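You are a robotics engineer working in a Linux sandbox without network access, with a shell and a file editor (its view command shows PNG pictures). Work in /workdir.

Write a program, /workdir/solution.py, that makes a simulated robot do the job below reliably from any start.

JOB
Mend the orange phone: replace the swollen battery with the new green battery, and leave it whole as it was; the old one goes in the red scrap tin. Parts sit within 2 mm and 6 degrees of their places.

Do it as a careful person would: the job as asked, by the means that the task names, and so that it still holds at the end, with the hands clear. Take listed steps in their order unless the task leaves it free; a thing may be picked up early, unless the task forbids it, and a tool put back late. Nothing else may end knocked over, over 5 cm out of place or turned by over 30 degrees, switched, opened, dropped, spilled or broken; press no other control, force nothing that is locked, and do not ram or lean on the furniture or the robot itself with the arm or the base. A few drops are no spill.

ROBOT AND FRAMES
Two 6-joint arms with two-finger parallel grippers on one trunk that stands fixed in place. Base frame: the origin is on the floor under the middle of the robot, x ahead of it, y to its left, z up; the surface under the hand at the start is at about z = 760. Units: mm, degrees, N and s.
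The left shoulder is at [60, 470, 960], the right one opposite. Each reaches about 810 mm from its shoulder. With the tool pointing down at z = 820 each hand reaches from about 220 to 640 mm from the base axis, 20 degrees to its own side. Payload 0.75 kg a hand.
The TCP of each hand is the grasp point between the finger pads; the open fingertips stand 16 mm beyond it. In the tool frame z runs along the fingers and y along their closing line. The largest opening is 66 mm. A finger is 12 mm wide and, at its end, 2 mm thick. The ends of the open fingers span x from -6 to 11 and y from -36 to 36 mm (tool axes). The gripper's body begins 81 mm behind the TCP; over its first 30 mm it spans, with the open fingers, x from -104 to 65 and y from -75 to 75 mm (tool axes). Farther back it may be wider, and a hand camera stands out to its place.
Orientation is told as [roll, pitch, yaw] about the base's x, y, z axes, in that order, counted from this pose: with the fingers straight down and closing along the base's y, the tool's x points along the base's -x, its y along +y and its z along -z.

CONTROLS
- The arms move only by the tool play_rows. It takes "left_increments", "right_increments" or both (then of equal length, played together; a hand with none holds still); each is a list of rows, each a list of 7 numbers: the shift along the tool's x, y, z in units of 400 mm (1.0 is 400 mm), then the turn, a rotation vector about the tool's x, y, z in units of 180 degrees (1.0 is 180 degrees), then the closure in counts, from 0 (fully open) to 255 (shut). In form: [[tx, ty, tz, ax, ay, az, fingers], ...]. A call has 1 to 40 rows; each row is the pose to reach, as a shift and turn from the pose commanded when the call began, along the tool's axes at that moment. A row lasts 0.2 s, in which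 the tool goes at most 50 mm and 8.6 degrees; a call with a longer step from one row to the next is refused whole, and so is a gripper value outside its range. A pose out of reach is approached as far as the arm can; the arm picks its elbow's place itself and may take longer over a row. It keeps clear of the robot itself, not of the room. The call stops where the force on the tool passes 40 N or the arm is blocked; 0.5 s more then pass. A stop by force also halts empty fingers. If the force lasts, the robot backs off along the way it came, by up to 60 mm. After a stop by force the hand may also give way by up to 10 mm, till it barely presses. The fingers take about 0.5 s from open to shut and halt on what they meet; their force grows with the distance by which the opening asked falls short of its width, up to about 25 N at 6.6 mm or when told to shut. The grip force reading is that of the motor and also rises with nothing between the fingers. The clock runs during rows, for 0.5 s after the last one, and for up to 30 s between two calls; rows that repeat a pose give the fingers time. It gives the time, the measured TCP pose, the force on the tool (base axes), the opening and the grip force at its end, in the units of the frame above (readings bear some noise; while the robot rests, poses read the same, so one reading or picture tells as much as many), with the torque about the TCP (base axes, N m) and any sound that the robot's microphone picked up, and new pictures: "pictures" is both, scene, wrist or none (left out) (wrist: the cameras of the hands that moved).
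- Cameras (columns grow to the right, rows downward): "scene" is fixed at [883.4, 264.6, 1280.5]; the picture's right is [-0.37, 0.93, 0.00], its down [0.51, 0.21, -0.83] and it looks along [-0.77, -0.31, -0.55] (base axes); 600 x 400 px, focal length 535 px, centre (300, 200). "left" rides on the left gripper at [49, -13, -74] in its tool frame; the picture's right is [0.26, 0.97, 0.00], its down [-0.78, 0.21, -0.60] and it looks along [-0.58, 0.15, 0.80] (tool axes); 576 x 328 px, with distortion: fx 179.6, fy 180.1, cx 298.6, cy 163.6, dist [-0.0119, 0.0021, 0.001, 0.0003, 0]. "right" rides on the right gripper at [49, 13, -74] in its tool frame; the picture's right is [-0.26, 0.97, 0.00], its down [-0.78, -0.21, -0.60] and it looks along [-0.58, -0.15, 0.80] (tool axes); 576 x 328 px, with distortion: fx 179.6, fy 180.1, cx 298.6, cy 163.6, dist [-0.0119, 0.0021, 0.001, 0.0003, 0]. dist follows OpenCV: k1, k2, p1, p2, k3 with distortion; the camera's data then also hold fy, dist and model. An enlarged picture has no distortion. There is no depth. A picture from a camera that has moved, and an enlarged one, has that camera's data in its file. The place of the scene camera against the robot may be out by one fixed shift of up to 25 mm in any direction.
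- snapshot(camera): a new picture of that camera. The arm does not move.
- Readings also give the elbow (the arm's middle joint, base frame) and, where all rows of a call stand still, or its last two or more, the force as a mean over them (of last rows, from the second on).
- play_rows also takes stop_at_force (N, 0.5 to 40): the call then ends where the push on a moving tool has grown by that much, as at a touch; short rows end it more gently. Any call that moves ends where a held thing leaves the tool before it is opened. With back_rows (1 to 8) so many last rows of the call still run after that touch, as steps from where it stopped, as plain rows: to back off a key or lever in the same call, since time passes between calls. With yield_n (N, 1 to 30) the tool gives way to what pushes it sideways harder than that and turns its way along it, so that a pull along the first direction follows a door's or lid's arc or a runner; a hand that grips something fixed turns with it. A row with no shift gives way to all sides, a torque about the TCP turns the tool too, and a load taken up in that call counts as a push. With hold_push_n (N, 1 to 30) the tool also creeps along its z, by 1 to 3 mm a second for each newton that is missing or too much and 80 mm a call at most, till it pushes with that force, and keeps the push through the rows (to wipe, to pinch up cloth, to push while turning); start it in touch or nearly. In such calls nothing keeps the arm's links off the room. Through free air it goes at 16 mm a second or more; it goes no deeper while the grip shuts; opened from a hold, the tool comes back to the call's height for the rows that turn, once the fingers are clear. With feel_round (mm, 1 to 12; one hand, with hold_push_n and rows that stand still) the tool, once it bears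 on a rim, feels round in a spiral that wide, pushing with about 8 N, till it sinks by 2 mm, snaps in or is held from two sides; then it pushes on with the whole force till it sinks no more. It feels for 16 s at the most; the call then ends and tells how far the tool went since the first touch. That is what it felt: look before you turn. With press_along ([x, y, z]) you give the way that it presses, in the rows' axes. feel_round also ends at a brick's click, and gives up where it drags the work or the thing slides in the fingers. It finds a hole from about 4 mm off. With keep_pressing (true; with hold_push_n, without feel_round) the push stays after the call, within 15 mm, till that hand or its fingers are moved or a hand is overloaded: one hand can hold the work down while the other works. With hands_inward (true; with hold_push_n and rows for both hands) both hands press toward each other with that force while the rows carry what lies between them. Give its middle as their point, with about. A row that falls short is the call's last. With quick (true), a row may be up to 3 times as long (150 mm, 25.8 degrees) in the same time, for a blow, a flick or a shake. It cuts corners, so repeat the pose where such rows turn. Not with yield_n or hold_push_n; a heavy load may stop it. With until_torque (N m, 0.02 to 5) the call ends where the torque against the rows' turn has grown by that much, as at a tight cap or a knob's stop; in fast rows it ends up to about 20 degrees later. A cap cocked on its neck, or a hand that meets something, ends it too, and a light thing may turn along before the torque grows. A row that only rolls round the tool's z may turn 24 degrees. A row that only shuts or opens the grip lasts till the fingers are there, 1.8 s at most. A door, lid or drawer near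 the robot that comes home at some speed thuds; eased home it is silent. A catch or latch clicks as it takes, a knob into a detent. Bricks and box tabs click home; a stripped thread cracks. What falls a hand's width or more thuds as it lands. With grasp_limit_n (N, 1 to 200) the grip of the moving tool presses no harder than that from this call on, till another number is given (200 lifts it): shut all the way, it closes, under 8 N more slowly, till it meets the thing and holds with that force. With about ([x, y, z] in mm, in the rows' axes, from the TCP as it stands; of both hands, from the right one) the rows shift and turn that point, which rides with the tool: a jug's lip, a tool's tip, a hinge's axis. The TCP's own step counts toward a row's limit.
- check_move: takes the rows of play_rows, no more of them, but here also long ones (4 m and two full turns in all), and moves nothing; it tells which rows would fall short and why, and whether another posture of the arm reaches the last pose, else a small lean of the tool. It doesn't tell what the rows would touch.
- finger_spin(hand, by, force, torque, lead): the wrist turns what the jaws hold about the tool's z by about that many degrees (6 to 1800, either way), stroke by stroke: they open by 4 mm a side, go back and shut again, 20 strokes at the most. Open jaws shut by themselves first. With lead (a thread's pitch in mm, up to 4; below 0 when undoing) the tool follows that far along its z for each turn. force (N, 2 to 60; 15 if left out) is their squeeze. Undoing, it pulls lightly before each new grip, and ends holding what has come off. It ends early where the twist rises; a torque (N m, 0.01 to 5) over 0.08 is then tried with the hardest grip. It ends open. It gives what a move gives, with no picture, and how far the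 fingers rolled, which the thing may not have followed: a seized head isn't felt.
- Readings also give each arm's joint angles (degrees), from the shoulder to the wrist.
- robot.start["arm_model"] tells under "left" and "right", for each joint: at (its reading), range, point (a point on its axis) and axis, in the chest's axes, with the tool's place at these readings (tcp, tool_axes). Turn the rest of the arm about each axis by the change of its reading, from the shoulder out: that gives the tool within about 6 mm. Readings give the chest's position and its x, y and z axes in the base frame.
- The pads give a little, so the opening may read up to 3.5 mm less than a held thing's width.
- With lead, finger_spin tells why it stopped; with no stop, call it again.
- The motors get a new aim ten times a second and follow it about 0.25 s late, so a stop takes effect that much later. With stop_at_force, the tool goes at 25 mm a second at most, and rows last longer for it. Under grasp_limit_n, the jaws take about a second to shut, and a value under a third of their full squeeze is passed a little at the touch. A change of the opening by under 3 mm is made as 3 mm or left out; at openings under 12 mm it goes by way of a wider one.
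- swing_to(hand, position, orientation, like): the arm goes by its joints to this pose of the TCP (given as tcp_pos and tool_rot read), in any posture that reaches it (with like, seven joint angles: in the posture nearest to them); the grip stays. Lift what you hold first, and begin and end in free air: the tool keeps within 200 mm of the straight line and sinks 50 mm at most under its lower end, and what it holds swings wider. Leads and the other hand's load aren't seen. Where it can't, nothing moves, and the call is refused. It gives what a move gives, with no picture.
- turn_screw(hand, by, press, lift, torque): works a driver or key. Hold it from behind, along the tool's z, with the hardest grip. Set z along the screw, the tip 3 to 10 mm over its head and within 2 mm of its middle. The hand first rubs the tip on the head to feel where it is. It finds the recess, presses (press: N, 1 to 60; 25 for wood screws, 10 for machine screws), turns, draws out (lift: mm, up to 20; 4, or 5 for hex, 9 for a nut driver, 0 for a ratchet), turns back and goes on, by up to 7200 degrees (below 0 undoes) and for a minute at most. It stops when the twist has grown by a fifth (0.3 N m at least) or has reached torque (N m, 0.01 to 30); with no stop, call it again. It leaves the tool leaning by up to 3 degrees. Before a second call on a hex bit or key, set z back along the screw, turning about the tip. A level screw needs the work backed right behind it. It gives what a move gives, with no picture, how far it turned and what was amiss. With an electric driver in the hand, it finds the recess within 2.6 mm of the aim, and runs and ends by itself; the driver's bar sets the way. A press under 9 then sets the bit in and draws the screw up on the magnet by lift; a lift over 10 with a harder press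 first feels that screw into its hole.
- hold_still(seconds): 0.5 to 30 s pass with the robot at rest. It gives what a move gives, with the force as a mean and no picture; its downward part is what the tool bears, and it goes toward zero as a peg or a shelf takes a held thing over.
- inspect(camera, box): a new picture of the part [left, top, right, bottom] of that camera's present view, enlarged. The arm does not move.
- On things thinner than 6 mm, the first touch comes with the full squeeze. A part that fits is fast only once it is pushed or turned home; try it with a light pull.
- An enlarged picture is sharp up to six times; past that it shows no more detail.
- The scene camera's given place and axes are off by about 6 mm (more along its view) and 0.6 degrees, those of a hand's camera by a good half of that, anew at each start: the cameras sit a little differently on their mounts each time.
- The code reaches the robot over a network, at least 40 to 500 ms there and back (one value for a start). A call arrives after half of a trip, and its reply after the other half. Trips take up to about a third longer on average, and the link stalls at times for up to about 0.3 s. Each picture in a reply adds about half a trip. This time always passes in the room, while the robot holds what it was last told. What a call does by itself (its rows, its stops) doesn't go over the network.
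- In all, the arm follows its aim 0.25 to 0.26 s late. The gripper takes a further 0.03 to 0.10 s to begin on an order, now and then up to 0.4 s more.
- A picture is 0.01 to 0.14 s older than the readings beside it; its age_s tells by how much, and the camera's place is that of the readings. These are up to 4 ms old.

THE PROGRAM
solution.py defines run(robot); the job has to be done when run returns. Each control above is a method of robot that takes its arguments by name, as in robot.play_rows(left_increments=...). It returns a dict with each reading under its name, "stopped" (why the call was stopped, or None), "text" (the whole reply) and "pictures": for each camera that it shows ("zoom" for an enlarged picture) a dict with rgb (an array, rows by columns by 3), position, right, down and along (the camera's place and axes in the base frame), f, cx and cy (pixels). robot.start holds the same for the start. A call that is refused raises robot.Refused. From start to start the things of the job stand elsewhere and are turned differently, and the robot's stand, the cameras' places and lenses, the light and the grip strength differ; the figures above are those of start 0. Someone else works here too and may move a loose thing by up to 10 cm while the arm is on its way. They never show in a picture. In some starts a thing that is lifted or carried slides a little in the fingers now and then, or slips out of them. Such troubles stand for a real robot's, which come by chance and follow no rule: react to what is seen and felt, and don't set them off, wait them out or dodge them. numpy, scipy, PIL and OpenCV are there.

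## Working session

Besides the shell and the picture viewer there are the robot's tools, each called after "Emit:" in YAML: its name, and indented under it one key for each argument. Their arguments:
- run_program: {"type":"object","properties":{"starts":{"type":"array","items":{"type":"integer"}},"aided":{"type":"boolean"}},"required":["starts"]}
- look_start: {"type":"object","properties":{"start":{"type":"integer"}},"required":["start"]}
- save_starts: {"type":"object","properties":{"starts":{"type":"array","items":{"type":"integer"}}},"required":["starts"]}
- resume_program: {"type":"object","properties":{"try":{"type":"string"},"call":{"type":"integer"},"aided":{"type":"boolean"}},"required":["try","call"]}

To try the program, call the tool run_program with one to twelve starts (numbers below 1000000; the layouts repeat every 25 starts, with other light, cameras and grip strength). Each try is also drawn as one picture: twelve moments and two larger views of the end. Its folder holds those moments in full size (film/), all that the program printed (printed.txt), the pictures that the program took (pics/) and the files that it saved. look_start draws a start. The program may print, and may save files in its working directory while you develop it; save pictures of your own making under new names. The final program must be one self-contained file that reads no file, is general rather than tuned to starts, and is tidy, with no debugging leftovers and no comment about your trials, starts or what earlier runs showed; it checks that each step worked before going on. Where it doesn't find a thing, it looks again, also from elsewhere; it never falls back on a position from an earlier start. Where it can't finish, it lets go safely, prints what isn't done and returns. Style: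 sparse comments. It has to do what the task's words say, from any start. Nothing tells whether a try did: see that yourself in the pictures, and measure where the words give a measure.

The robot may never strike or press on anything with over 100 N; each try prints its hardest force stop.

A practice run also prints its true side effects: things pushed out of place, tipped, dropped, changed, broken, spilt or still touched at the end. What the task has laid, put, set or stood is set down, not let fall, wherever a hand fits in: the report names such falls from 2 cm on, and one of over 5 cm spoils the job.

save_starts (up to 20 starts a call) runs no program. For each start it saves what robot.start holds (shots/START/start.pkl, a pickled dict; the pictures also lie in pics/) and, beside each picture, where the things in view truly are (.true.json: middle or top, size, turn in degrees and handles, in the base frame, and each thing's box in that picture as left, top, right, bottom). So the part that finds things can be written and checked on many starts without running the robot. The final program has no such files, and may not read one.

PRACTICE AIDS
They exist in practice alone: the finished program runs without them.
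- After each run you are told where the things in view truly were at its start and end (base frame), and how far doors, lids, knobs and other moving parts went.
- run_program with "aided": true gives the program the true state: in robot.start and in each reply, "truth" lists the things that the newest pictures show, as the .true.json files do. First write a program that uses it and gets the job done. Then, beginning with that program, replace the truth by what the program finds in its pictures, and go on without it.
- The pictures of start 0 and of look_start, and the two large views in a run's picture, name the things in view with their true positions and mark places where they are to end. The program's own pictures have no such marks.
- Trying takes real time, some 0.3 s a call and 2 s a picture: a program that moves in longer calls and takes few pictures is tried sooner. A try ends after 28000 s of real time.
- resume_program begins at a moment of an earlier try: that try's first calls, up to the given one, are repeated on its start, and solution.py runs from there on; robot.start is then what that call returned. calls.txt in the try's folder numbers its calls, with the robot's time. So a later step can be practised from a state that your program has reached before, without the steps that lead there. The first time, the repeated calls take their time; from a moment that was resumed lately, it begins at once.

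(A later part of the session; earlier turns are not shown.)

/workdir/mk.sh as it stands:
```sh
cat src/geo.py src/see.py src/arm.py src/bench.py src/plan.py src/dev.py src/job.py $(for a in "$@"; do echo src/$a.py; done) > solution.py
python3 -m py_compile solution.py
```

Emit:
resume_program:
  try: "080_start182"
  call: 46

```text
start 182: the program ran to its end; ended at 434 s after 256 calls; force stops 0; side effects: none; picture: runs/083_start182/film.png
truly, at the start (base frame, mm): orange phone middle [330.0, 47.0, 767.0], turned -75.0 degrees; new green battery middle [466.0, -98.0, 779.0], turned -114.0 degrees; orange battery door middle [315.0, 43.0, 772.0], turned -75.0 degrees; red scrap tin top [469.0, 219.0, 764.0], turned -84.0 degrees; battery rest middle [466.0, -98.0, 768.0], turned -114.0 degrees; red scrap tin middle [469.0, 219.0, 771.0], turned -84.0 degrees; flat screwdriver middle [612.0, -74.0, 765.0], turned 4.0 degrees; star screwdriver middle [612.0, -102.0, 765.0], turned 1.0 degrees; cross-head screwdriver middle [612.0, -130.0, 765.0], turned -2.0 degrees; plastic pry tool middle [610.0, -35.0, 762.0], turned 2.0 degrees; cleaning brush middle [620.0, -195.0, 768.0], turned 0.0 degrees; scrap circuit board middle [613.0, 155.0, 765.0], turned -87.0 degrees; scrap tray middle [610.0, 210.0, 775.0], turned -87.0 degrees; scrap circuit board middle [610.0, 211.0, 765.0], turned -87.0 degrees; scrap circuit board middle [607.0, 267.0, 765.0], turned -87.0 degrees
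truly, at the end (base frame, mm): orange phone middle [330.0, 47.0, 767.0], turned -74.0 degrees; orange battery door middle [315.0, 43.0, 772.0], turned -74.0 degrees; swollen battery middle [465.0, 219.0, 767.0], turned 127.0 degrees; red scrap tin top [468.0, 221.0, 764.0], turned -84.0 degrees; red scrap tin middle [468.0, 221.0, 771.0], turned -84.0 degrees; battery rest middle [466.0, -98.0, 768.0], turned -114.0 degrees; scrap circuit board middle [607.0, 267.0, 765.0], turned -87.0 degrees; scrap tray middle [610.0, 210.0, 775.0], turned -87.0 degrees; scrap circuit board middle [610.0, 211.0, 765.0], turned -87.0 degrees; cleaning brush middle [620.0, -195.0, 768.0], turned 0.0 degrees; cross-head screwdriver middle [612.0, -130.0, 765.0], turned -2.0 degrees; black test lead plug middle [595.0, -474.0, 797.0], turned -90.0 degrees; scrap circuit board middle [613.0, 155.0, 765.0], turned -87.0 degrees; star screwdriver middle [612.0, -102.0, 765.0], turned 1.0 degrees; small steel dish middle [650.0, -275.0, 774.0], turned -90.0 degrees; red test lead plug middle [595.0, -506.0, 797.0], turned -90.0 degrees
truly, parts that move: kitchen scale tare button slides from 0 (shut) to 2 (open) mm: -0 at the start, -0 to -0 on the way, -0 at the end
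Done.
```

```bash
cd /workdir && d=$(ls -d runs/* | tail -1); echo $d; sed -n '1,/== put the sw/p' $d/log.txt | grep -v settled | cut -c1-150 | head -40
```

```text
runs/083_start182
== take off the door  (call 16, t 76.2)
CHECKPOINT steptakedoor 16
   #19 right wide phone at [356. 29.2 762.5 1.4 1.3 -81.8] tip [28.4 5.7 54.1 -0.5 30.6 -8.3] [[0.92, 0.74]]
   GAUGE [-3.3 -2.2 -0. 0. -0. 0.2] 0.73 0.99
   #20 right zoom phone at [357.9 28.8 760.4 4. -0.5 -83.8] tip [29.3 7.4 55. -3.8 32.1 -8.2] 0.99
   right skew [ 0.1 4. -0. ] lift -1.03
   #23 right zoom phone at [354.3 29.1 759.5 -0.1 -0.1 -83.7] tip [30.4 0.4 22.8 0.5 32.2 0.4] 0.99
   #26 right zoom phone at [354.9 29.1 759.5 -0.3 -0.2 -83.6] tip [30.6 0.2 3.9 0.6 31.9 0.4] 0.99
   #28 right zoom phone at [354.9 30.8 759.9 -0.4 -0.2 -83.1] tip [30.5 0.1 3.7 0.7 32.3 -0.2] 0.98
   #32 left wide phone at [358.4 28.4 759.9 1.5 -0.8 -87.9] tip [ -14.6 -4.1 59.1 1.8 20.2 -174.4] [[0.89, 0.9]]
   #33 left zoom phone at [358.5 28.3 759.9 2.1 -0.7 -88. ] tip [ -14.8 -3.7 59.1 2.5 20.2 -174.1] 1.0
   left skew [ 0.1 2.1 -0. ] lift -0.01
   #36 left zoom phone at [357. 28.3 759.9 -0.1 0. -88. ] tip [ -12.6 -1.2 19.4 -0.2 20.9 -179.3] 0.98
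   #42 left zoom phone at [357.3 27.8 759.9 -0.1 0. -88.1] tip [ -12.1 -2.6 9.8 0. 21. -180. ] 0.98
   GAUGE [-2.8 -3. 0. 0. -0. -0. ] 0.83 0.97
   #44 left zoom phone at [357.2 27.8 759.7 -0.6 0.6 -88. ] tip [-11.3 -3. 10.9 -0.5 21.8 179.6] 0.97
   pull 2.18 [ 0.1 -0.5 -1.8] 1.84 at [355.5 40.3 772.9] holder [358.5 0.6 763.2] [-0.7 -1.1 19.4] 0
   pull 3.9 [-0.2 -0.3 -2.3] 2.33 at [356.3 39.1 774.6] holder [358.5 0.6 763.2] [-0.9 -1.1 19.4] 0
   pull 6.87 [ 1.1 -1. -2.5] 2.91 at [357. 37.7 777.6] holder [358.5 0.6 763.2] [-1. -1. 19.1] 0
   pull 10.62 [ 1.2 -1.7 -2.1] 2.92 at [359.6 35.1 781.4] holder [358.4 0.6 763.2] [-0.7 -1.1 19. ] 0
   #56 left held door at [452. 53.4 799.9 0.3 -1.3 -86.8] tip [ -8.2 0.1 1.3 -0. 20.5 179.9] 0.94
   left lowered 6 [ 0.2 -1.6 13.4 -0.3 0.2 0.5] F [ 0.5 -2.1 7.5]
   #68 left wide door at [448.3 50.5 759.9 -0.8 0. -86.4] tip [ -8.8 4.1 58.1 -0.4 20.9 -179.8] [[0.98, 0.98]]
   #69 left zoom door at [448.4 50.5 759.6 -1.5 0. -86.5] tip [ -8.9 3.3 58.5 -1.1 20.9 -180. ] 1.0
== put the swollen battery in the tin  (call 70, t 158.2)
```

```bash
cd /workdir && sh mk.sh && wc solution.py && cat final.sh && ls && wc src/*.py
```

```text
 1751 10209 79857 solution.py
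cat src/geo.py src/see.py src/arm.py src/bench.py src/plan.py src/job.py | grep -v '#DEV$' | python3 -c "
import sys,re
t=sys.stdin.read()
t=re.sub(r'\n{4,}','\n\n\n',t)
t=re.sub(r'([^\n])\n\n(class |def |[A-Z_]+ = )',r'\1\n\n\n\2',t) if 0 else t
open('solution.py','w').write(t)"
python3 -m py_compile solution.py && python3 dev/names.py solution.py; wc solution.py
__pycache__
dev
final.sh
final_a.py
final_b.py
final_c.py
log.txt
mk.sh
pics
runs
shots
solution.py
src
src_v037
src_v042
src_v043
src_v045
src_v046
src_v052
src_v056
src_v058
src_v071
src_v075
src_v079
start0
   309   1952  14342 src/arm.py
   103    552   4449 src/bench.py
   122    641   5479 src/dev.py
    87    278   2083 src/geo.py
   571   2684  24738 src/job.py
   223   1752  12945 src/plan.py
   336   2350  15821 src/see.py
    66    360   2767 src/x1.py
    36    134   1095 src/x10.py
    42    226   1792 src/x11.py
    18     51    543 src/x12.py
    31    118   1040 src/x13.py
    31     99   1026 src/x14.py
    17     50    470 src/x15.py
    15     28    357 src/x16.py
    17     38    466 src/x17.py
    22    103    901 src/x18.py
    32    138   1154 src/x2.py
    44    254   1856 src/x3.py
    33    203   1372 src/x4.py
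    29    177   1323 src/x5.py
    20    154   1191 src/x6.py
    11     33    254 src/x7.py
    34    180   1450 src/x8.py
    13     32    344 src/x9.py
    45    267   1911 src/xh.py
  2307  12854 101169 total
```

Emit:
run_program:
  starts: [187,186,182,193,194,195,196,197,198,199,64,65]

```text
start 187: the program ran to its end; ended at 472 s after 348 calls; force stops 0; side effects: none; picture: runs/084_start187/film.png
truly, at the start (base frame, mm): orange phone middle [419.0, 59.0, 767.0], turned -68.0 degrees; new green battery middle [393.0, -43.0, 779.0], turned -67.0 degrees; orange battery door middle [405.0, 54.0, 772.0], turned -68.0 degrees; red scrap tin top [411.0, 189.0, 764.0], turned 164.0 degrees; battery rest middle [393.0, -43.0, 768.0], turned -67.0 degrees; red scrap tin middle [411.0, 189.0, 771.0], turned 164.0 degrees; scrap circuit board middle [607.0, 267.0, 765.0], turned -87.0 degrees; scrap tray middle [610.0, 210.0, 775.0], turned -87.0 degrees; scrap circuit board middle [610.0, 211.0, 765.0], turned -87.0 degrees; star screwdriver middle [612.0, -102.0, 765.0], turned 1.0 degrees; flat screwdriver middle [612.0, -74.0, 765.0], turned 4.0 degrees; cross-head screwdriver middle [612.0, -130.0, 765.0], turned -2.0 degrees; scrap circuit board middle [613.0, 155.0, 765.0], turned -87.0 degrees
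truly, at the end (base frame, mm): orange phone middle [419.0, 59.0, 767.0], turned -68.0 degrees; orange battery door middle [405.0, 54.0, 772.0], turned -69.0 degrees; swollen battery middle [411.0, 187.0, 767.0], turned 104.0 degrees; red scrap tin top [411.0, 189.0, 764.0], turned 164.0 degrees; battery rest middle [393.0, -43.0, 768.0], turned -67.0 degrees; red scrap tin middle [411.0, 189.0, 771.0], turned 164.0 degrees; cleaning brush middle [620.0, -195.0, 768.0], turned 0.0 degrees; cross-head screwdriver middle [612.0, -130.0, 765.0], turned -2.0 degrees; black test lead plug middle [595.0, -474.0, 797.0], turned -90.0 degrees; star screwdriver middle [612.0, -102.0, 765.0], turned 1.0 degrees; small steel dish middle [650.0, -275.0, 774.0], turned -90.0 degrees; flat screwdriver middle [612.0, -74.0, 765.0], turned 4.0 degrees; black test lead middle [660.0, -382.0, 765.0]; multimeter dial middle [648.0, -490.0, 794.0], turned to 0.0 degrees (shut 0.0, open 100.0); plastic pry tool middle [610.0, -35.0, 762.0], turned 2.0 degrees
truly, parts that move: multimeter dial turns from 0 (shut) to 100 (open) degrees: 0 at the start, 0 to 0 on the way, 0 at the end; kitchen scale tare button slides from 0 (shut) to 2 (open) mm: -0 at the start, -0 to -0 on the way, -0 at the end
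Trouble: stopped in row 6 (left hand): the held thing left the tool; the commanded pose is now the measured one
Trouble: stopped in row 1 (left hand): the held thing left the tool; the commanded pose is now the measured one
Trouble: stopped in row 4 (left hand): the held thing left the tool; the commanded pose is now the measured one
Done.

start 186: the program ran to its end; ended at 445 s after 321 calls; force stops 0; side effects: none; picture: runs/084_start186/film.png
truly, at the start (base frame, mm): orange phone middle [343.0, 28.0, 767.0], turned -81.0 degrees; new green battery middle [438.0, -91.0, 779.0], turned -102.0 degrees; orange battery door middle [328.0, 25.0, 772.0], turned -81.0 degrees; red scrap tin top [387.0, 179.0, 764.0], turned -176.0 degrees; red scrap tin middle [387.0, 179.0, 771.0], turned -176.0 degrees; battery rest middle [438.0, -91.0, 768.0], turned -102.0 degrees
truly, at the end (base frame, mm): orange phone middle [343.0, 26.0, 767.0], turned -81.0 degrees; orange battery door middle [328.0, 24.0, 772.0], turned -81.0 degrees; swollen battery middle [387.0, 176.0, 767.0], turned 94.0 degrees; red scrap tin top [387.0, 179.0, 764.0], turned -176.0 degrees; red scrap tin middle [387.0, 179.0, 771.0], turned -176.0 degrees; battery rest middle [438.0, -91.0, 768.0], turned -102.0 degrees; scrap tray middle [610.0, 210.0, 775.0], turned -87.0 degrees; scrap circuit board middle [610.0, 211.0, 765.0], turned -87.0 degrees; scrap circuit board middle [607.0, 267.0, 765.0], turned -87.0 degrees; cleaning brush middle [620.0, -195.0, 768.0], turned 0.0 degrees; scrap circuit board middle [613.0, 155.0, 765.0], turned -87.0 degrees; cross-head screwdriver middle [612.0, -130.0, 765.0], turned -2.0 degrees; star screwdriver middle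 [612.0, -102.0, 765.0], turned 1.0 degrees; black test lead plug middle [595.0, -474.0, 797.0], turned -90.0 degrees; small steel dish middle [650.0, -275.0, 774.0], turned -90.0 degrees; flat screwdriver middle [612.0, -74.0, 765.0], turned 4.0 degrees
Trouble: stopped in row 6 (left hand): the held thing left the tool; the commanded pose is now the measured one
Done.

start 182: the program ran to its end; ended at 613 s after 415 calls; force stops 0; side effects: none; picture: runs/084_start182/film.png
truly, at the start (base frame, mm): orange phone middle [330.0, 47.0, 767.0], turned -75.0 degrees; new green battery middle [466.0, -98.0, 779.0], turned -114.0 degrees; orange battery door middle [315.0, 43.0, 772.0], turned -75.0 degrees; red scrap tin top [469.0, 219.0, 764.0], turned -84.0 degrees; battery rest middle [466.0, -98.0, 768.0], turned -114.0 degrees; red scrap tin middle [469.0, 219.0, 771.0], turned -84.0 degrees; flat screwdriver middle [612.0, -74.0, 765.0], turned 4.0 degrees; star screwdriver middle [612.0, -102.0, 765.0], turned 1.0 degrees; cross-head screwdriver middle [612.0, -130.0, 765.0], turned -2.0 degrees; plastic pry tool middle [610.0, -35.0, 762.0], turned 2.0 degrees; cleaning brush middle [620.0, -195.0, 768.0], turned 0.0 degrees; scrap circuit board middle [613.0, 155.0, 765.0], turned -87.0 degrees; scrap tray middle [610.0, 210.0, 775.0], turned -87.0 degrees; scrap circuit board middle [610.0, 211.0, 765.0], turned -87.0 degrees; scrap circuit board middle [607.0, 267.0, 765.0], turned -87.0 degrees
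truly, at the end (base frame, mm): orange phone middle [329.0, 47.0, 767.0], turned -75.0 degrees; orange battery door middle [315.0, 43.0, 772.0], turned -75.0 degrees; swollen battery middle [468.0, 218.0, 767.0], turned 126.0 degrees; red scrap tin top [469.0, 219.0, 764.0], turned -84.0 degrees; red scrap tin middle [469.0, 219.0, 771.0], turned -84.0 degrees; battery rest middle [466.0, -98.0, 768.0], turned -114.0 degrees; scrap circuit board middle [607.0, 267.0, 765.0], turned -87.0 degrees; scrap tray middle [610.0, 210.0, 775.0], turned -87.0 degrees; scrap circuit board middle [610.0, 211.0, 765.0], turned -87.0 degrees; cleaning brush middle [620.0, -195.0, 768.0], turned 0.0 degrees; cross-head screwdriver middle [612.0, -130.0, 765.0], turned -2.0 degrees; black test lead plug middle [595.0, -474.0, 797.0], turned -90.0 degrees; scrap circuit board middle [613.0, 155.0, 765.0], turned -87.0 degrees; star screwdriver middle [612.0, -102.0, 765.0], turned 1.0 degrees; small steel dish middle [650.0, -275.0, 774.0], turned -90.0 degrees; flat screwdriver middle [612.0, -74.0, 765.0], turned 4.0 degrees
Trouble: the door lies elsewhere
Trouble: stopped in row 4 (left hand): the held thing left the tool; the commanded pose is now the measured one
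Trouble: the left hand cannot reach there
Trouble: stopped in row 5 (left hand): the held thing left the tool; the commanded pose is now the measured one
Done.

start 193: the program ran to its end; ended at 511 s after 327 calls; force stops 0; side effects: none; picture: runs/084_start193/film.png
truly, at the start (base frame, mm): orange phone middle [418.0, 41.0, 767.0], turned -95.0 degrees; new green battery middle [375.0, -51.0, 779.0], turned -112.0 degrees; orange battery door middle [403.0, 42.0, 772.0], turned -95.0 degrees; red scrap tin top [432.0, 189.0, 764.0], turned 138.0 degrees; red scrap tin middle [432.0, 189.0, 771.0], turned 138.0 degrees; battery rest middle [375.0, -51.0, 768.0], turned -112.0 degrees; scrap tray middle [610.0, 210.0, 775.0], turned -87.0 degrees; scrap circuit board middle [610.0, 211.0, 765.0], turned -87.0 degrees; scrap circuit board middle [607.0, 267.0, 765.0], turned -87.0 degrees; scrap circuit board middle [613.0, 155.0, 765.0], turned -87.0 degrees; plastic pry tool middle [610.0, -35.0, 762.0], turned 2.0 degrees; flat screwdriver middle [612.0, -74.0, 765.0], turned 4.0 degrees; star screwdriver middle [612.0, -102.0, 765.0], turned 1.0 degrees; cross-head screwdriver middle [612.0, -130.0, 765.0], turned -2.0 degrees; kitchen scale tare button middle [764.0, 145.0, 779.0], slid to -0.0 (shut 0.0, open 2.0)
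truly, at the end (base frame, mm): orange phone middle [420.0, 38.0, 767.0], turned -95.0 degrees; orange battery door middle [404.0, 40.0, 772.0], turned -95.0 degrees; swollen battery middle [433.0, 188.0, 767.0], turned 108.0 degrees; red scrap tin top [432.0, 189.0, 764.0], turned 138.0 degrees; red scrap tin middle [432.0, 189.0, 771.0], turned 138.0 degrees; battery rest middle [375.0, -51.0, 768.0], turned -112.0 degrees; scrap circuit board middle [607.0, 267.0, 765.0], turned -87.0 degrees; cleaning brush middle [620.0, -195.0, 768.0], turned 0.0 degrees; scrap tray middle [610.0, 210.0, 775.0], turned -87.0 degrees; scrap circuit board middle [610.0, 211.0, 765.0], turned -87.0 degrees; cross-head screwdriver middle [612.0, -130.0, 765.0], turned -2.0 degrees; black test lead plug middle [595.0, -474.0, 797.0], turned -90.0 degrees; scrap circuit board middle [613.0, 155.0, 765.0], turned -87.0 degrees; small steel dish middle [650.0, -275.0, 774.0], turned -90.0 degrees; black test lead middle [660.0, -382.0, 765.0]; multimeter dial middle [648.0, -490.0, 794.0], turned to 0.0 degrees (shut 0.0, open 100.0)
truly, parts that move: kitchen scale tare button slides from 0 (shut) to 2 (open) mm: -0 at the start, -0 to -0 on the way, -0 at the end; multimeter dial turns from 0 (shut) to 100 (open) degrees: 0 at the start, 0 to 0 on the way, 0 at the end
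Trouble: the door lies elsewhere
Done.

start 194: the program ran to its end; ended at 378 s after 288 calls; force stops 0; side effects: none; picture: runs/084_start194/film.png
truly, at the start (base frame, mm): orange phone middle [437.0, 65.0, 767.0], turned -109.0 degrees; new green battery middle [431.0, -64.0, 779.0], turned -97.0 degrees; orange battery door middle [423.0, 70.0, 772.0], turned -109.0 degrees; red scrap tin top [424.0, 198.0, 764.0], turned -81.0 degrees; battery rest middle [431.0, -64.0, 768.0], turned -97.0 degrees; red scrap tin middle [424.0, 198.0, 771.0], turned -81.0 degrees; star screwdriver middle [612.0, -102.0, 765.0], turned 1.0 degrees; flat screwdriver middle [612.0, -74.0, 765.0], turned 4.0 degrees; cross-head screwdriver middle [612.0, -130.0, 765.0], turned -2.0 degrees; plastic pry tool middle [610.0, -35.0, 762.0], turned 2.0 degrees; cleaning brush middle [620.0, -195.0, 768.0], turned 0.0 degrees; scrap circuit board middle [607.0, 267.0, 765.0], turned -87.0 degrees; scrap tray middle [610.0, 210.0, 775.0], turned -87.0 degrees; scrap circuit board middle [610.0, 211.0, 765.0], turned -87.0 degrees; scrap circuit board middle [613.0, 155.0, 765.0], turned -87.0 degrees
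truly, at the end (base frame, mm): orange phone middle [438.0, 64.0, 767.0], turned -109.0 degrees; orange battery door middle [423.0, 68.0, 772.0], turned -109.0 degrees; swollen battery middle [427.0, 196.0, 767.0], turned 99.0 degrees; red scrap tin top [424.0, 198.0, 764.0], turned -81.0 degrees; red scrap tin middle [424.0, 198.0, 771.0], turned -81.0 degrees; battery rest middle [431.0, -64.0, 768.0], turned -97.0 degrees; scrap circuit board middle [607.0, 267.0, 765.0], turned -87.0 degrees; scrap tray middle [610.0, 210.0, 775.0], turned -87.0 degrees; scrap circuit board middle [610.0, 211.0, 765.0], turned -87.0 degrees; cleaning brush middle [620.0, -195.0, 768.0], turned 0.0 degrees; cross-head screwdriver middle [612.0, -130.0, 765.0], turned -2.0 degrees; black test lead plug middle [595.0, -474.0, 797.0], turned -90.0 degrees; scrap circuit board middle [613.0, 155.0, 765.0], turned -87.0 degrees; star screwdriver middle [612.0, -102.0, 765.0], turned 1.0 degrees; small steel dish middle [650.0, -275.0, 774.0], turned -90.0 degrees; flat screwdriver middle [612.0, -74.0, 765.0], turned 4.0 degrees
truly, parts that move: kitchen scale tare button slides from 0 (shut) to 2 (open) mm: -0 at the start, -0 to -0 on the way, -0 at the end
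Done.

start 195: the program ran to its end; ended at 396 s after 327 calls; force stops 0; side effects: none; picture: runs/084_start195/film.png
truly, at the start (base frame, mm): orange phone middle [355.0, 20.0, 767.0], turned -85.0 degrees; new green battery middle [418.0, -71.0, 779.0], turned -119.0 degrees; orange battery door middle [340.0, 19.0, 772.0], turned -85.0 degrees; red scrap tin top [395.0, 124.0, 764.0], turned -169.0 degrees; red scrap tin middle [395.0, 124.0, 771.0], turned -169.0 degrees; battery rest middle [418.0, -71.0, 768.0], turned -119.0 degrees; scrap circuit board middle [613.0, 155.0, 765.0], turned -87.0 degrees; scrap tray middle [610.0, 210.0, 775.0], turned -87.0 degrees; scrap circuit board middle [610.0, 211.0, 765.0], turned -87.0 degrees; scrap circuit board middle [607.0, 267.0, 765.0], turned -87.0 degrees; plastic pry tool middle [610.0, -35.0, 762.0], turned 2.0 degrees; flat screwdriver middle [612.0, -74.0, 765.0], turned 4.0 degrees; star screwdriver middle [612.0, -102.0, 765.0], turned 1.0 degrees; cross-head screwdriver middle [612.0, -130.0, 765.0], turned -2.0 degrees
truly, at the end (base frame, mm): orange phone middle [355.0, 18.0, 767.0], turned -86.0 degrees; orange battery door middle [340.0, 17.0, 772.0], turned -85.0 degrees; swollen battery middle [396.0, 121.0, 767.0], turned 102.0 degrees; red scrap tin top [395.0, 124.0, 764.0], turned -169.0 degrees; red scrap tin middle [395.0, 124.0, 771.0], turned -169.0 degrees; battery rest middle [418.0, -71.0, 768.0], turned -119.0 degrees; scrap circuit board middle [607.0, 267.0, 765.0], turned -87.0 degrees; scrap tray middle [610.0, 210.0, 775.0], turned -87.0 degrees; scrap circuit board middle [610.0, 211.0, 765.0], turned -87.0 degrees; cleaning brush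 middle [620.0, -195.0, 768.0], turned 0.0 degrees; cross-head screwdriver middle [612.0, -130.0, 765.0], turned -2.0 degrees; scrap circuit board middle [613.0, 155.0, 765.0], turned -87.0 degrees; black test lead plug middle [595.0, -474.0, 797.0], turned -90.0 degrees; small steel dish middle [650.0, -275.0, 774.0], turned -90.0 degrees; red test lead plug middle [595.0, -506.0, 797.0], turned -90.0 degrees; black test lead middle [660.0, -382.0, 765.0]
Trouble: stopped in row 6 (left hand): the held thing left the tool; the commanded pose is now the measured one
Done.

start 196: the program ran to its end; ended at 403 s after 289 calls; force stops 0; side effects: none; picture: runs/084_start196/film.png
truly, at the start (base frame, mm): orange phone middle [339.0, 81.0, 767.0], turned -77.0 degrees; new green battery middle [319.0, -72.0, 779.0], turned -94.0 degrees; orange battery door middle [324.0, 78.0, 772.0], turned -77.0 degrees; red scrap tin top [461.0, 185.0, 764.0], turned -89.0 degrees; battery rest middle [319.0, -72.0, 768.0], turned -94.0 degrees; red scrap tin middle [461.0, 185.0, 771.0], turned -89.0 degrees; flat screwdriver middle [612.0, -74.0, 765.0], turned 4.0 degrees; star screwdriver middle [612.0, -102.0, 765.0], turned 1.0 degrees; cross-head screwdriver middle [612.0, -130.0, 765.0], turned -2.0 degrees; plastic pry tool middle [610.0, -35.0, 762.0], turned 2.0 degrees; cleaning brush middle [620.0, -195.0, 768.0], turned 0.0 degrees; scrap circuit board middle [607.0, 267.0, 765.0], turned -87.0 degrees; scrap tray middle [610.0, 210.0, 775.0], turned -87.0 degrees; scrap circuit board middle [610.0, 211.0, 765.0], turned -87.0 degrees; scrap circuit board middle [613.0, 155.0, 765.0], turned -87.0 degrees
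truly, at the end (base frame, mm): orange phone middle [339.0, 82.0, 767.0], turned -77.0 degrees; orange battery door middle [325.0, 79.0, 772.0], turned -78.0 degrees; swollen battery middle [462.0, 185.0, 767.0], turned 122.0 degrees; red scrap tin top [461.0, 185.0, 764.0], turned -89.0 degrees; red scrap tin middle [461.0, 185.0, 771.0], turned -89.0 degrees; scrap tray middle [610.0, 210.0, 775.0], turned -87.0 degrees; scrap circuit board middle [610.0, 211.0, 765.0], turned -87.0 degrees; scrap circuit board middle [607.0, 267.0, 765.0], turned -87.0 degrees; scrap circuit board middle [613.0, 155.0, 765.0], turned -87.0 degrees; battery rest middle [319.0, -72.0, 768.0], turned -94.0 degrees; plastic pry tool middle [610.0, -35.0, 762.0], turned 2.0 degrees; cleaning brush middle [620.0, -195.0, 768.0], turned 0.0 degrees; kitchen scale tare button middle [764.0, 145.0, 779.0], slid to -0.0 (shut 0.0, open 2.0); cross-head screwdriver middle [612.0, -130.0, 765.0], turned -2.0 degrees; black test lead plug middle [595.0, -474.0, 797.0], turned -90.0 degrees; flat screwdriver middle [612.0, -74.0, 765.0], turned 4.0 degrees
truly, parts that move: kitchen scale tare button slides from 0 (shut) to 2 (open) mm: -0 at the start, -0 to -0 on the way, -0 at the end
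Trouble: stopped in row 6 (left hand): the held thing left the tool; the commanded pose is now the measured one
Done.

start 197: the program ran to its end; ended at 409 s after 283 calls; force stops 0; side effects: none; picture: runs/084_start197/film.png
truly, at the start (base frame, mm): orange phone middle [314.0, 23.0, 767.0], turned -89.0 degrees; new green battery middle [426.0, -74.0, 779.0], turned -91.0 degrees; orange battery door middle [299.0, 22.0, 772.0], turned -89.0 degrees; red scrap tin top [324.0, 136.0, 764.0], turned 31.0 degrees; battery rest middle [426.0, -74.0, 768.0], turned -91.0 degrees; red scrap tin middle [324.0, 136.0, 771.0], turned 31.0 degrees; cross-head screwdriver middle [562.0, -130.0, 765.0], turned -2.0 degrees; star screwdriver middle [562.0, -102.0, 765.0], turned 1.0 degrees; flat screwdriver middle [562.0, -74.0, 765.0], turned 4.0 degrees; cleaning brush middle [570.0, -195.0, 768.0], turned 0.0 degrees; plastic pry tool middle [560.0, -35.0, 762.0], turned 2.0 degrees; small steel dish middle [600.0, -275.0, 774.0], turned -90.0 degrees; scrap tray middle [560.0, 210.0, 775.0], turned -87.0 degrees; scrap circuit board middle [560.0, 211.0, 765.0], turned -87.0 degrees; scrap circuit board middle [563.0, 155.0, 765.0], turned -87.0 degrees; scrap circuit board middle [557.0, 267.0, 765.0], turned -87.0 degrees
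truly, at the end (base frame, mm): orange phone middle [316.0, 25.0, 767.0], turned -89.0 degrees; orange battery door middle [301.0, 24.0, 772.0], turned -88.0 degrees; swollen battery middle [324.0, 134.0, 767.0], turned 122.0 degrees; red scrap tin top [324.0, 136.0, 764.0], turned 31.0 degrees; red scrap tin middle [324.0, 136.0, 771.0], turned 31.0 degrees; battery rest middle [426.0, -74.0, 768.0], turned -91.0 degrees; cleaning brush middle [570.0, -195.0, 768.0], turned 0.0 degrees; cross-head screwdriver middle [562.0, -130.0, 765.0], turned -2.0 degrees; small steel dish middle [600.0, -275.0, 774.0], turned -90.0 degrees; star screwdriver middle [562.0, -102.0, 765.0], turned 1.0 degrees; flat screwdriver middle [562.0, -74.0, 765.0], turned 4.0 degrees; black test lead middle [610.0, -382.0, 765.0]; scrap circuit board middle [557.0, 267.0, 765.0], turned -87.0 degrees; scrap tray middle [560.0, 210.0, 775.0], turned -87.0 degrees; scrap circuit board middle [560.0, 211.0, 765.0], turned -87.0 degrees; multimeter dial middle [598.0, -490.0, 794.0], turned to 0.0 degrees (shut 0.0, open 100.0)
truly, parts that move: multimeter dial turns from 0 (shut) to 100 (open) degrees: 0 at the start, 0 to 0 on the way, 0 at the end; kitchen scale tare button slides from 0 (shut) to 2 (open) mm: -0 at the start, -0 to -0 on the way, -0 at the end
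Done.

start 198: the program ran to its end; ended at 487 s after 314 calls; force stops 0; side effects: none; picture: runs/084_start198/film.png
truly, at the start (base frame, mm): orange phone middle [454.0, 95.0, 767.0], turned -79.0 degrees; new green battery middle [479.0, -75.0, 779.0], turned -75.0 degrees; orange battery door middle [439.0, 92.0, 772.0], turned -79.0 degrees; red scrap tin top [456.0, 226.0, 764.0], turned -96.0 degrees; battery rest middle [479.0, -75.0, 768.0], turned -75.0 degrees; red scrap tin middle [456.0, 226.0, 771.0], turned -96.0 degrees; star screwdriver middle [712.0, -102.0, 765.0], turned 1.0 degrees; cross-head screwdriver middle [712.0, -130.0, 765.0], turned -2.0 degrees; flat screwdriver middle [712.0, -74.0, 765.0], turned 4.0 degrees
truly, at the end (base frame, mm): orange phone middle [455.0, 92.0, 767.0], turned -79.0 degrees; orange battery door middle [440.0, 89.0, 772.0], turned -79.0 degrees; swollen battery middle [456.0, 225.0, 767.0], turned 114.0 degrees; red scrap tin top [456.0, 226.0, 764.0], turned -96.0 degrees; red scrap tin middle [456.0, 226.0, 771.0], turned -96.0 degrees; battery rest middle [479.0, -75.0, 768.0], turned -75.0 degrees
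truly, parts that move: kitchen scale tare button slides from 0 (shut) to 2 (open) mm: -0 at the start, -0 to -0 on the way, -0 at the end
Done.

start 199: the program ran to its end; ended at 423 s after 325 calls; force stops 0; side effects: none; picture: runs/084_start199/film.png
truly, at the start (base frame, mm): orange phone middle [350.0, -36.0, 767.0], turned -90.0 degrees; new green battery middle [488.0, 154.0, 779.0], turned -86.0 degrees; orange battery door middle [335.0, -36.0, 772.0], turned -90.0 degrees; red scrap tin top [361.0, 150.0, 764.0], turned -170.0 degrees; red scrap tin middle [361.0, 150.0, 771.0], turned -170.0 degrees; battery rest middle [488.0, 154.0, 768.0], turned -86.0 degrees; scrap circuit board middle [613.0, 255.0, 765.0], turned -87.0 degrees; scrap tray middle [610.0, 310.0, 775.0], turned -87.0 degrees; scrap circuit board middle [610.0, 311.0, 765.0], turned -87.0 degrees; scrap circuit board middle [607.0, 367.0, 765.0], turned -87.0 degrees; cross-head screwdriver middle [612.0, -30.0, 765.0], turned -2.0 degrees; star screwdriver middle [612.0, -2.0, 765.0], turned 1.0 degrees; cleaning brush middle [620.0, -95.0, 768.0], turned 0.0 degrees; plastic pry tool middle [610.0, 65.0, 762.0], turned 2.0 degrees; flat screwdriver middle [612.0, 26.0, 765.0], turned 4.0 degrees; small steel dish middle [650.0, -175.0, 774.0], turned -90.0 degrees
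truly, at the end (base frame, mm): orange phone middle [348.0, -42.0, 767.0], turned -90.0 degrees; new green battery middle [338.0, -43.0, 769.0], turned -90.0 degrees; orange battery door middle [333.0, -43.0, 772.0], turned -90.0 degrees; swollen battery middle [363.0, 151.0, 767.0], turned 100.0 degrees; red scrap tin top [361.0, 150.0, 764.0], turned -170.0 degrees; red scrap tin middle [361.0, 150.0, 771.0], turned -170.0 degrees; battery rest middle [488.0, 154.0, 768.0], turned -86.0 degrees; red test lead plug middle [595.0, -406.0, 797.0], turned -90.0 degrees; scrap tray middle [610.0, 310.0, 775.0], turned -87.0 degrees; multimeter dial middle [648.0, -390.0, 794.0], turned to 0.0 degrees (shut 0.0, open 100.0); cleaning brush middle [620.0, -95.0, 768.0], turned 0.0 degrees; black test lead middle [660.0, -282.0, 765.0]; multimeter middle [650.0, -390.0, 775.0], turned -90.0 degrees; small steel dish middle [650.0, -175.0, 774.0], turned -90.0 degrees; plastic pry tool middle [610.0, 65.0, 762.0], turned 2.0 degrees; cross-head screwdriver middle [612.0, -30.0, 765.0], turned -2.0 degrees
truly, parts that move: multimeter dial turns from 0 (shut) to 100 (open) degrees: 0 at the start, 0 to 0 on the way, 0 at the end; kitchen scale tare button slides from 0 (shut) to 2 (open) mm: -0 at the start, -0 to -0 on the way, -0 at the end
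Done.

start 64: the program ran to its end; ended at 376 s after 262 calls; force stops 0; side effects: none; picture: runs/084_start64/film.png
truly, at the start (base frame, mm): orange phone middle [395.0, 55.0, 767.0], turned -80.0 degrees; new green battery middle [382.0, -97.0, 779.0], turned -101.0 degrees; orange battery door middle [380.0, 52.0, 772.0], turned -80.0 degrees; red scrap tin top [461.0, 210.0, 764.0], turned -101.0 degrees; battery rest middle [382.0, -97.0, 768.0], turned -101.0 degrees; red scrap tin middle [461.0, 210.0, 771.0], turned -101.0 degrees; flat screwdriver middle [612.0, -74.0, 765.0], turned 4.0 degrees; star screwdriver middle [612.0, -102.0, 765.0], turned 1.0 degrees; cross-head screwdriver middle [612.0, -130.0, 765.0], turned -2.0 degrees; plastic pry tool middle [610.0, -35.0, 762.0], turned 2.0 degrees; cleaning brush middle [620.0, -195.0, 768.0], turned 0.0 degrees; scrap tray middle [610.0, 210.0, 775.0], turned -87.0 degrees; scrap circuit board middle [610.0, 211.0, 765.0], turned -87.0 degrees; scrap circuit board middle [607.0, 267.0, 765.0], turned -87.0 degrees; scrap circuit board middle [613.0, 155.0, 765.0], turned -87.0 degrees; small steel dish middle [650.0, -275.0, 774.0], turned -90.0 degrees
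truly, at the end (base frame, mm): orange phone middle [396.0, 52.0, 767.0], turned -80.0 degrees; orange battery door middle [381.0, 49.0, 772.0], turned -80.0 degrees; swollen battery middle [461.0, 209.0, 767.0], turned 109.0 degrees; red scrap tin top [461.0, 210.0, 764.0], turned -101.0 degrees; red scrap tin middle [461.0, 210.0, 771.0], turned -101.0 degrees; battery rest middle [382.0, -97.0, 768.0], turned -101.0 degrees; scrap circuit board middle [607.0, 267.0, 765.0], turned -87.0 degrees; scrap tray middle [610.0, 210.0, 775.0], turned -87.0 degrees; scrap circuit board middle [610.0, 211.0, 765.0], turned -87.0 degrees; cleaning brush middle [620.0, -195.0, 768.0], turned 0.0 degrees; cross-head screwdriver middle [612.0, -130.0, 765.0], turned -2.0 degrees; scrap circuit board middle [613.0, 155.0, 765.0], turned -87.0 degrees; black test lead plug middle [595.0, -474.0, 797.0], turned -90.0 degrees; star screwdriver middle [612.0, -102.0, 765.0], turned 1.0 degrees; small steel dish middle [650.0, -275.0, 774.0], turned -90.0 degrees; flat screwdriver middle [612.0, -74.0, 765.0], turned 4.0 degrees
truly, parts that move: kitchen scale tare button slides from 0 (shut) to 2 (open) mm: -0 at the start, -0 to -0 on the way, -0 at the end
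Done.

start 65: the program ran to its end; ended at 360 s after 281 calls; force stops 0; side effects: none; picture: runs/084_start65/film.png
truly, at the start (base frame, mm): orange phone middle [348.0, 165.0, 767.0], turned -75.0 degrees; new green battery middle [305.0, 15.0, 779.0], turned -112.0 degrees; orange battery door middle [334.0, 161.0, 772.0], turned -75.0 degrees; red scrap tin top [388.0, 311.0, 764.0], turned -89.0 degrees; battery rest middle [305.0, 15.0, 768.0], turned -112.0 degrees; red scrap tin middle [388.0, 311.0, 771.0], turned -89.0 degrees; flat screwdriver middle [562.0, -24.0, 765.0], turned 4.0 degrees; star screwdriver middle [562.0, -52.0, 765.0], turned 1.0 degrees; plastic pry tool middle [560.0, 15.0, 762.0], turned 2.0 degrees; scrap circuit board middle [557.0, 317.0, 765.0], turned -87.0 degrees; cross-head screwdriver middle [562.0, -80.0, 765.0], turned -2.0 degrees; scrap tray middle [560.0, 260.0, 775.0], turned -87.0 degrees; scrap circuit board middle [560.0, 261.0, 765.0], turned -87.0 degrees; scrap circuit board middle [563.0, 205.0, 765.0], turned -87.0 degrees; cleaning brush middle [570.0, -145.0, 768.0], turned 0.0 degrees
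truly, at the end (base frame, mm): orange phone middle [348.0, 165.0, 767.0], turned -74.0 degrees; orange battery door middle [334.0, 161.0, 772.0], turned -74.0 degrees; swollen battery middle [393.0, 312.0, 767.0], turned 91.0 degrees; red scrap tin top [388.0, 311.0, 764.0], turned -89.0 degrees; red scrap tin middle [388.0, 311.0, 771.0], turned -89.0 degrees; scrap circuit board middle [557.0, 317.0, 765.0], turned -87.0 degrees; scrap tray middle [560.0, 260.0, 775.0], turned -87.0 degrees; scrap circuit board middle [560.0, 261.0, 765.0], turned -87.0 degrees; black test lead plug middle [545.0, -424.0, 797.0], turned -90.0 degrees; scrap circuit board middle [563.0, 205.0, 765.0], turned -87.0 degrees; battery rest middle [305.0, 15.0, 768.0], turned -112.0 degrees; red test lead plug middle [545.0, -456.0, 797.0], turned -90.0 degrees; cleaning brush middle [570.0, -145.0, 768.0], turned 0.0 degrees; small steel dish middle [600.0, -225.0, 774.0], turned -90.0 degrees; black test lead middle [610.0, -332.0, 765.0]; cross-head screwdriver middle [562.0, -80.0, 765.0], turned -2.0 degrees
truly, parts that move: kitchen scale tare button slides from 0 (shut) to 2 (open) mm: -0 at the start, -0 to -0 on the way, -0 at the end
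Done.
```

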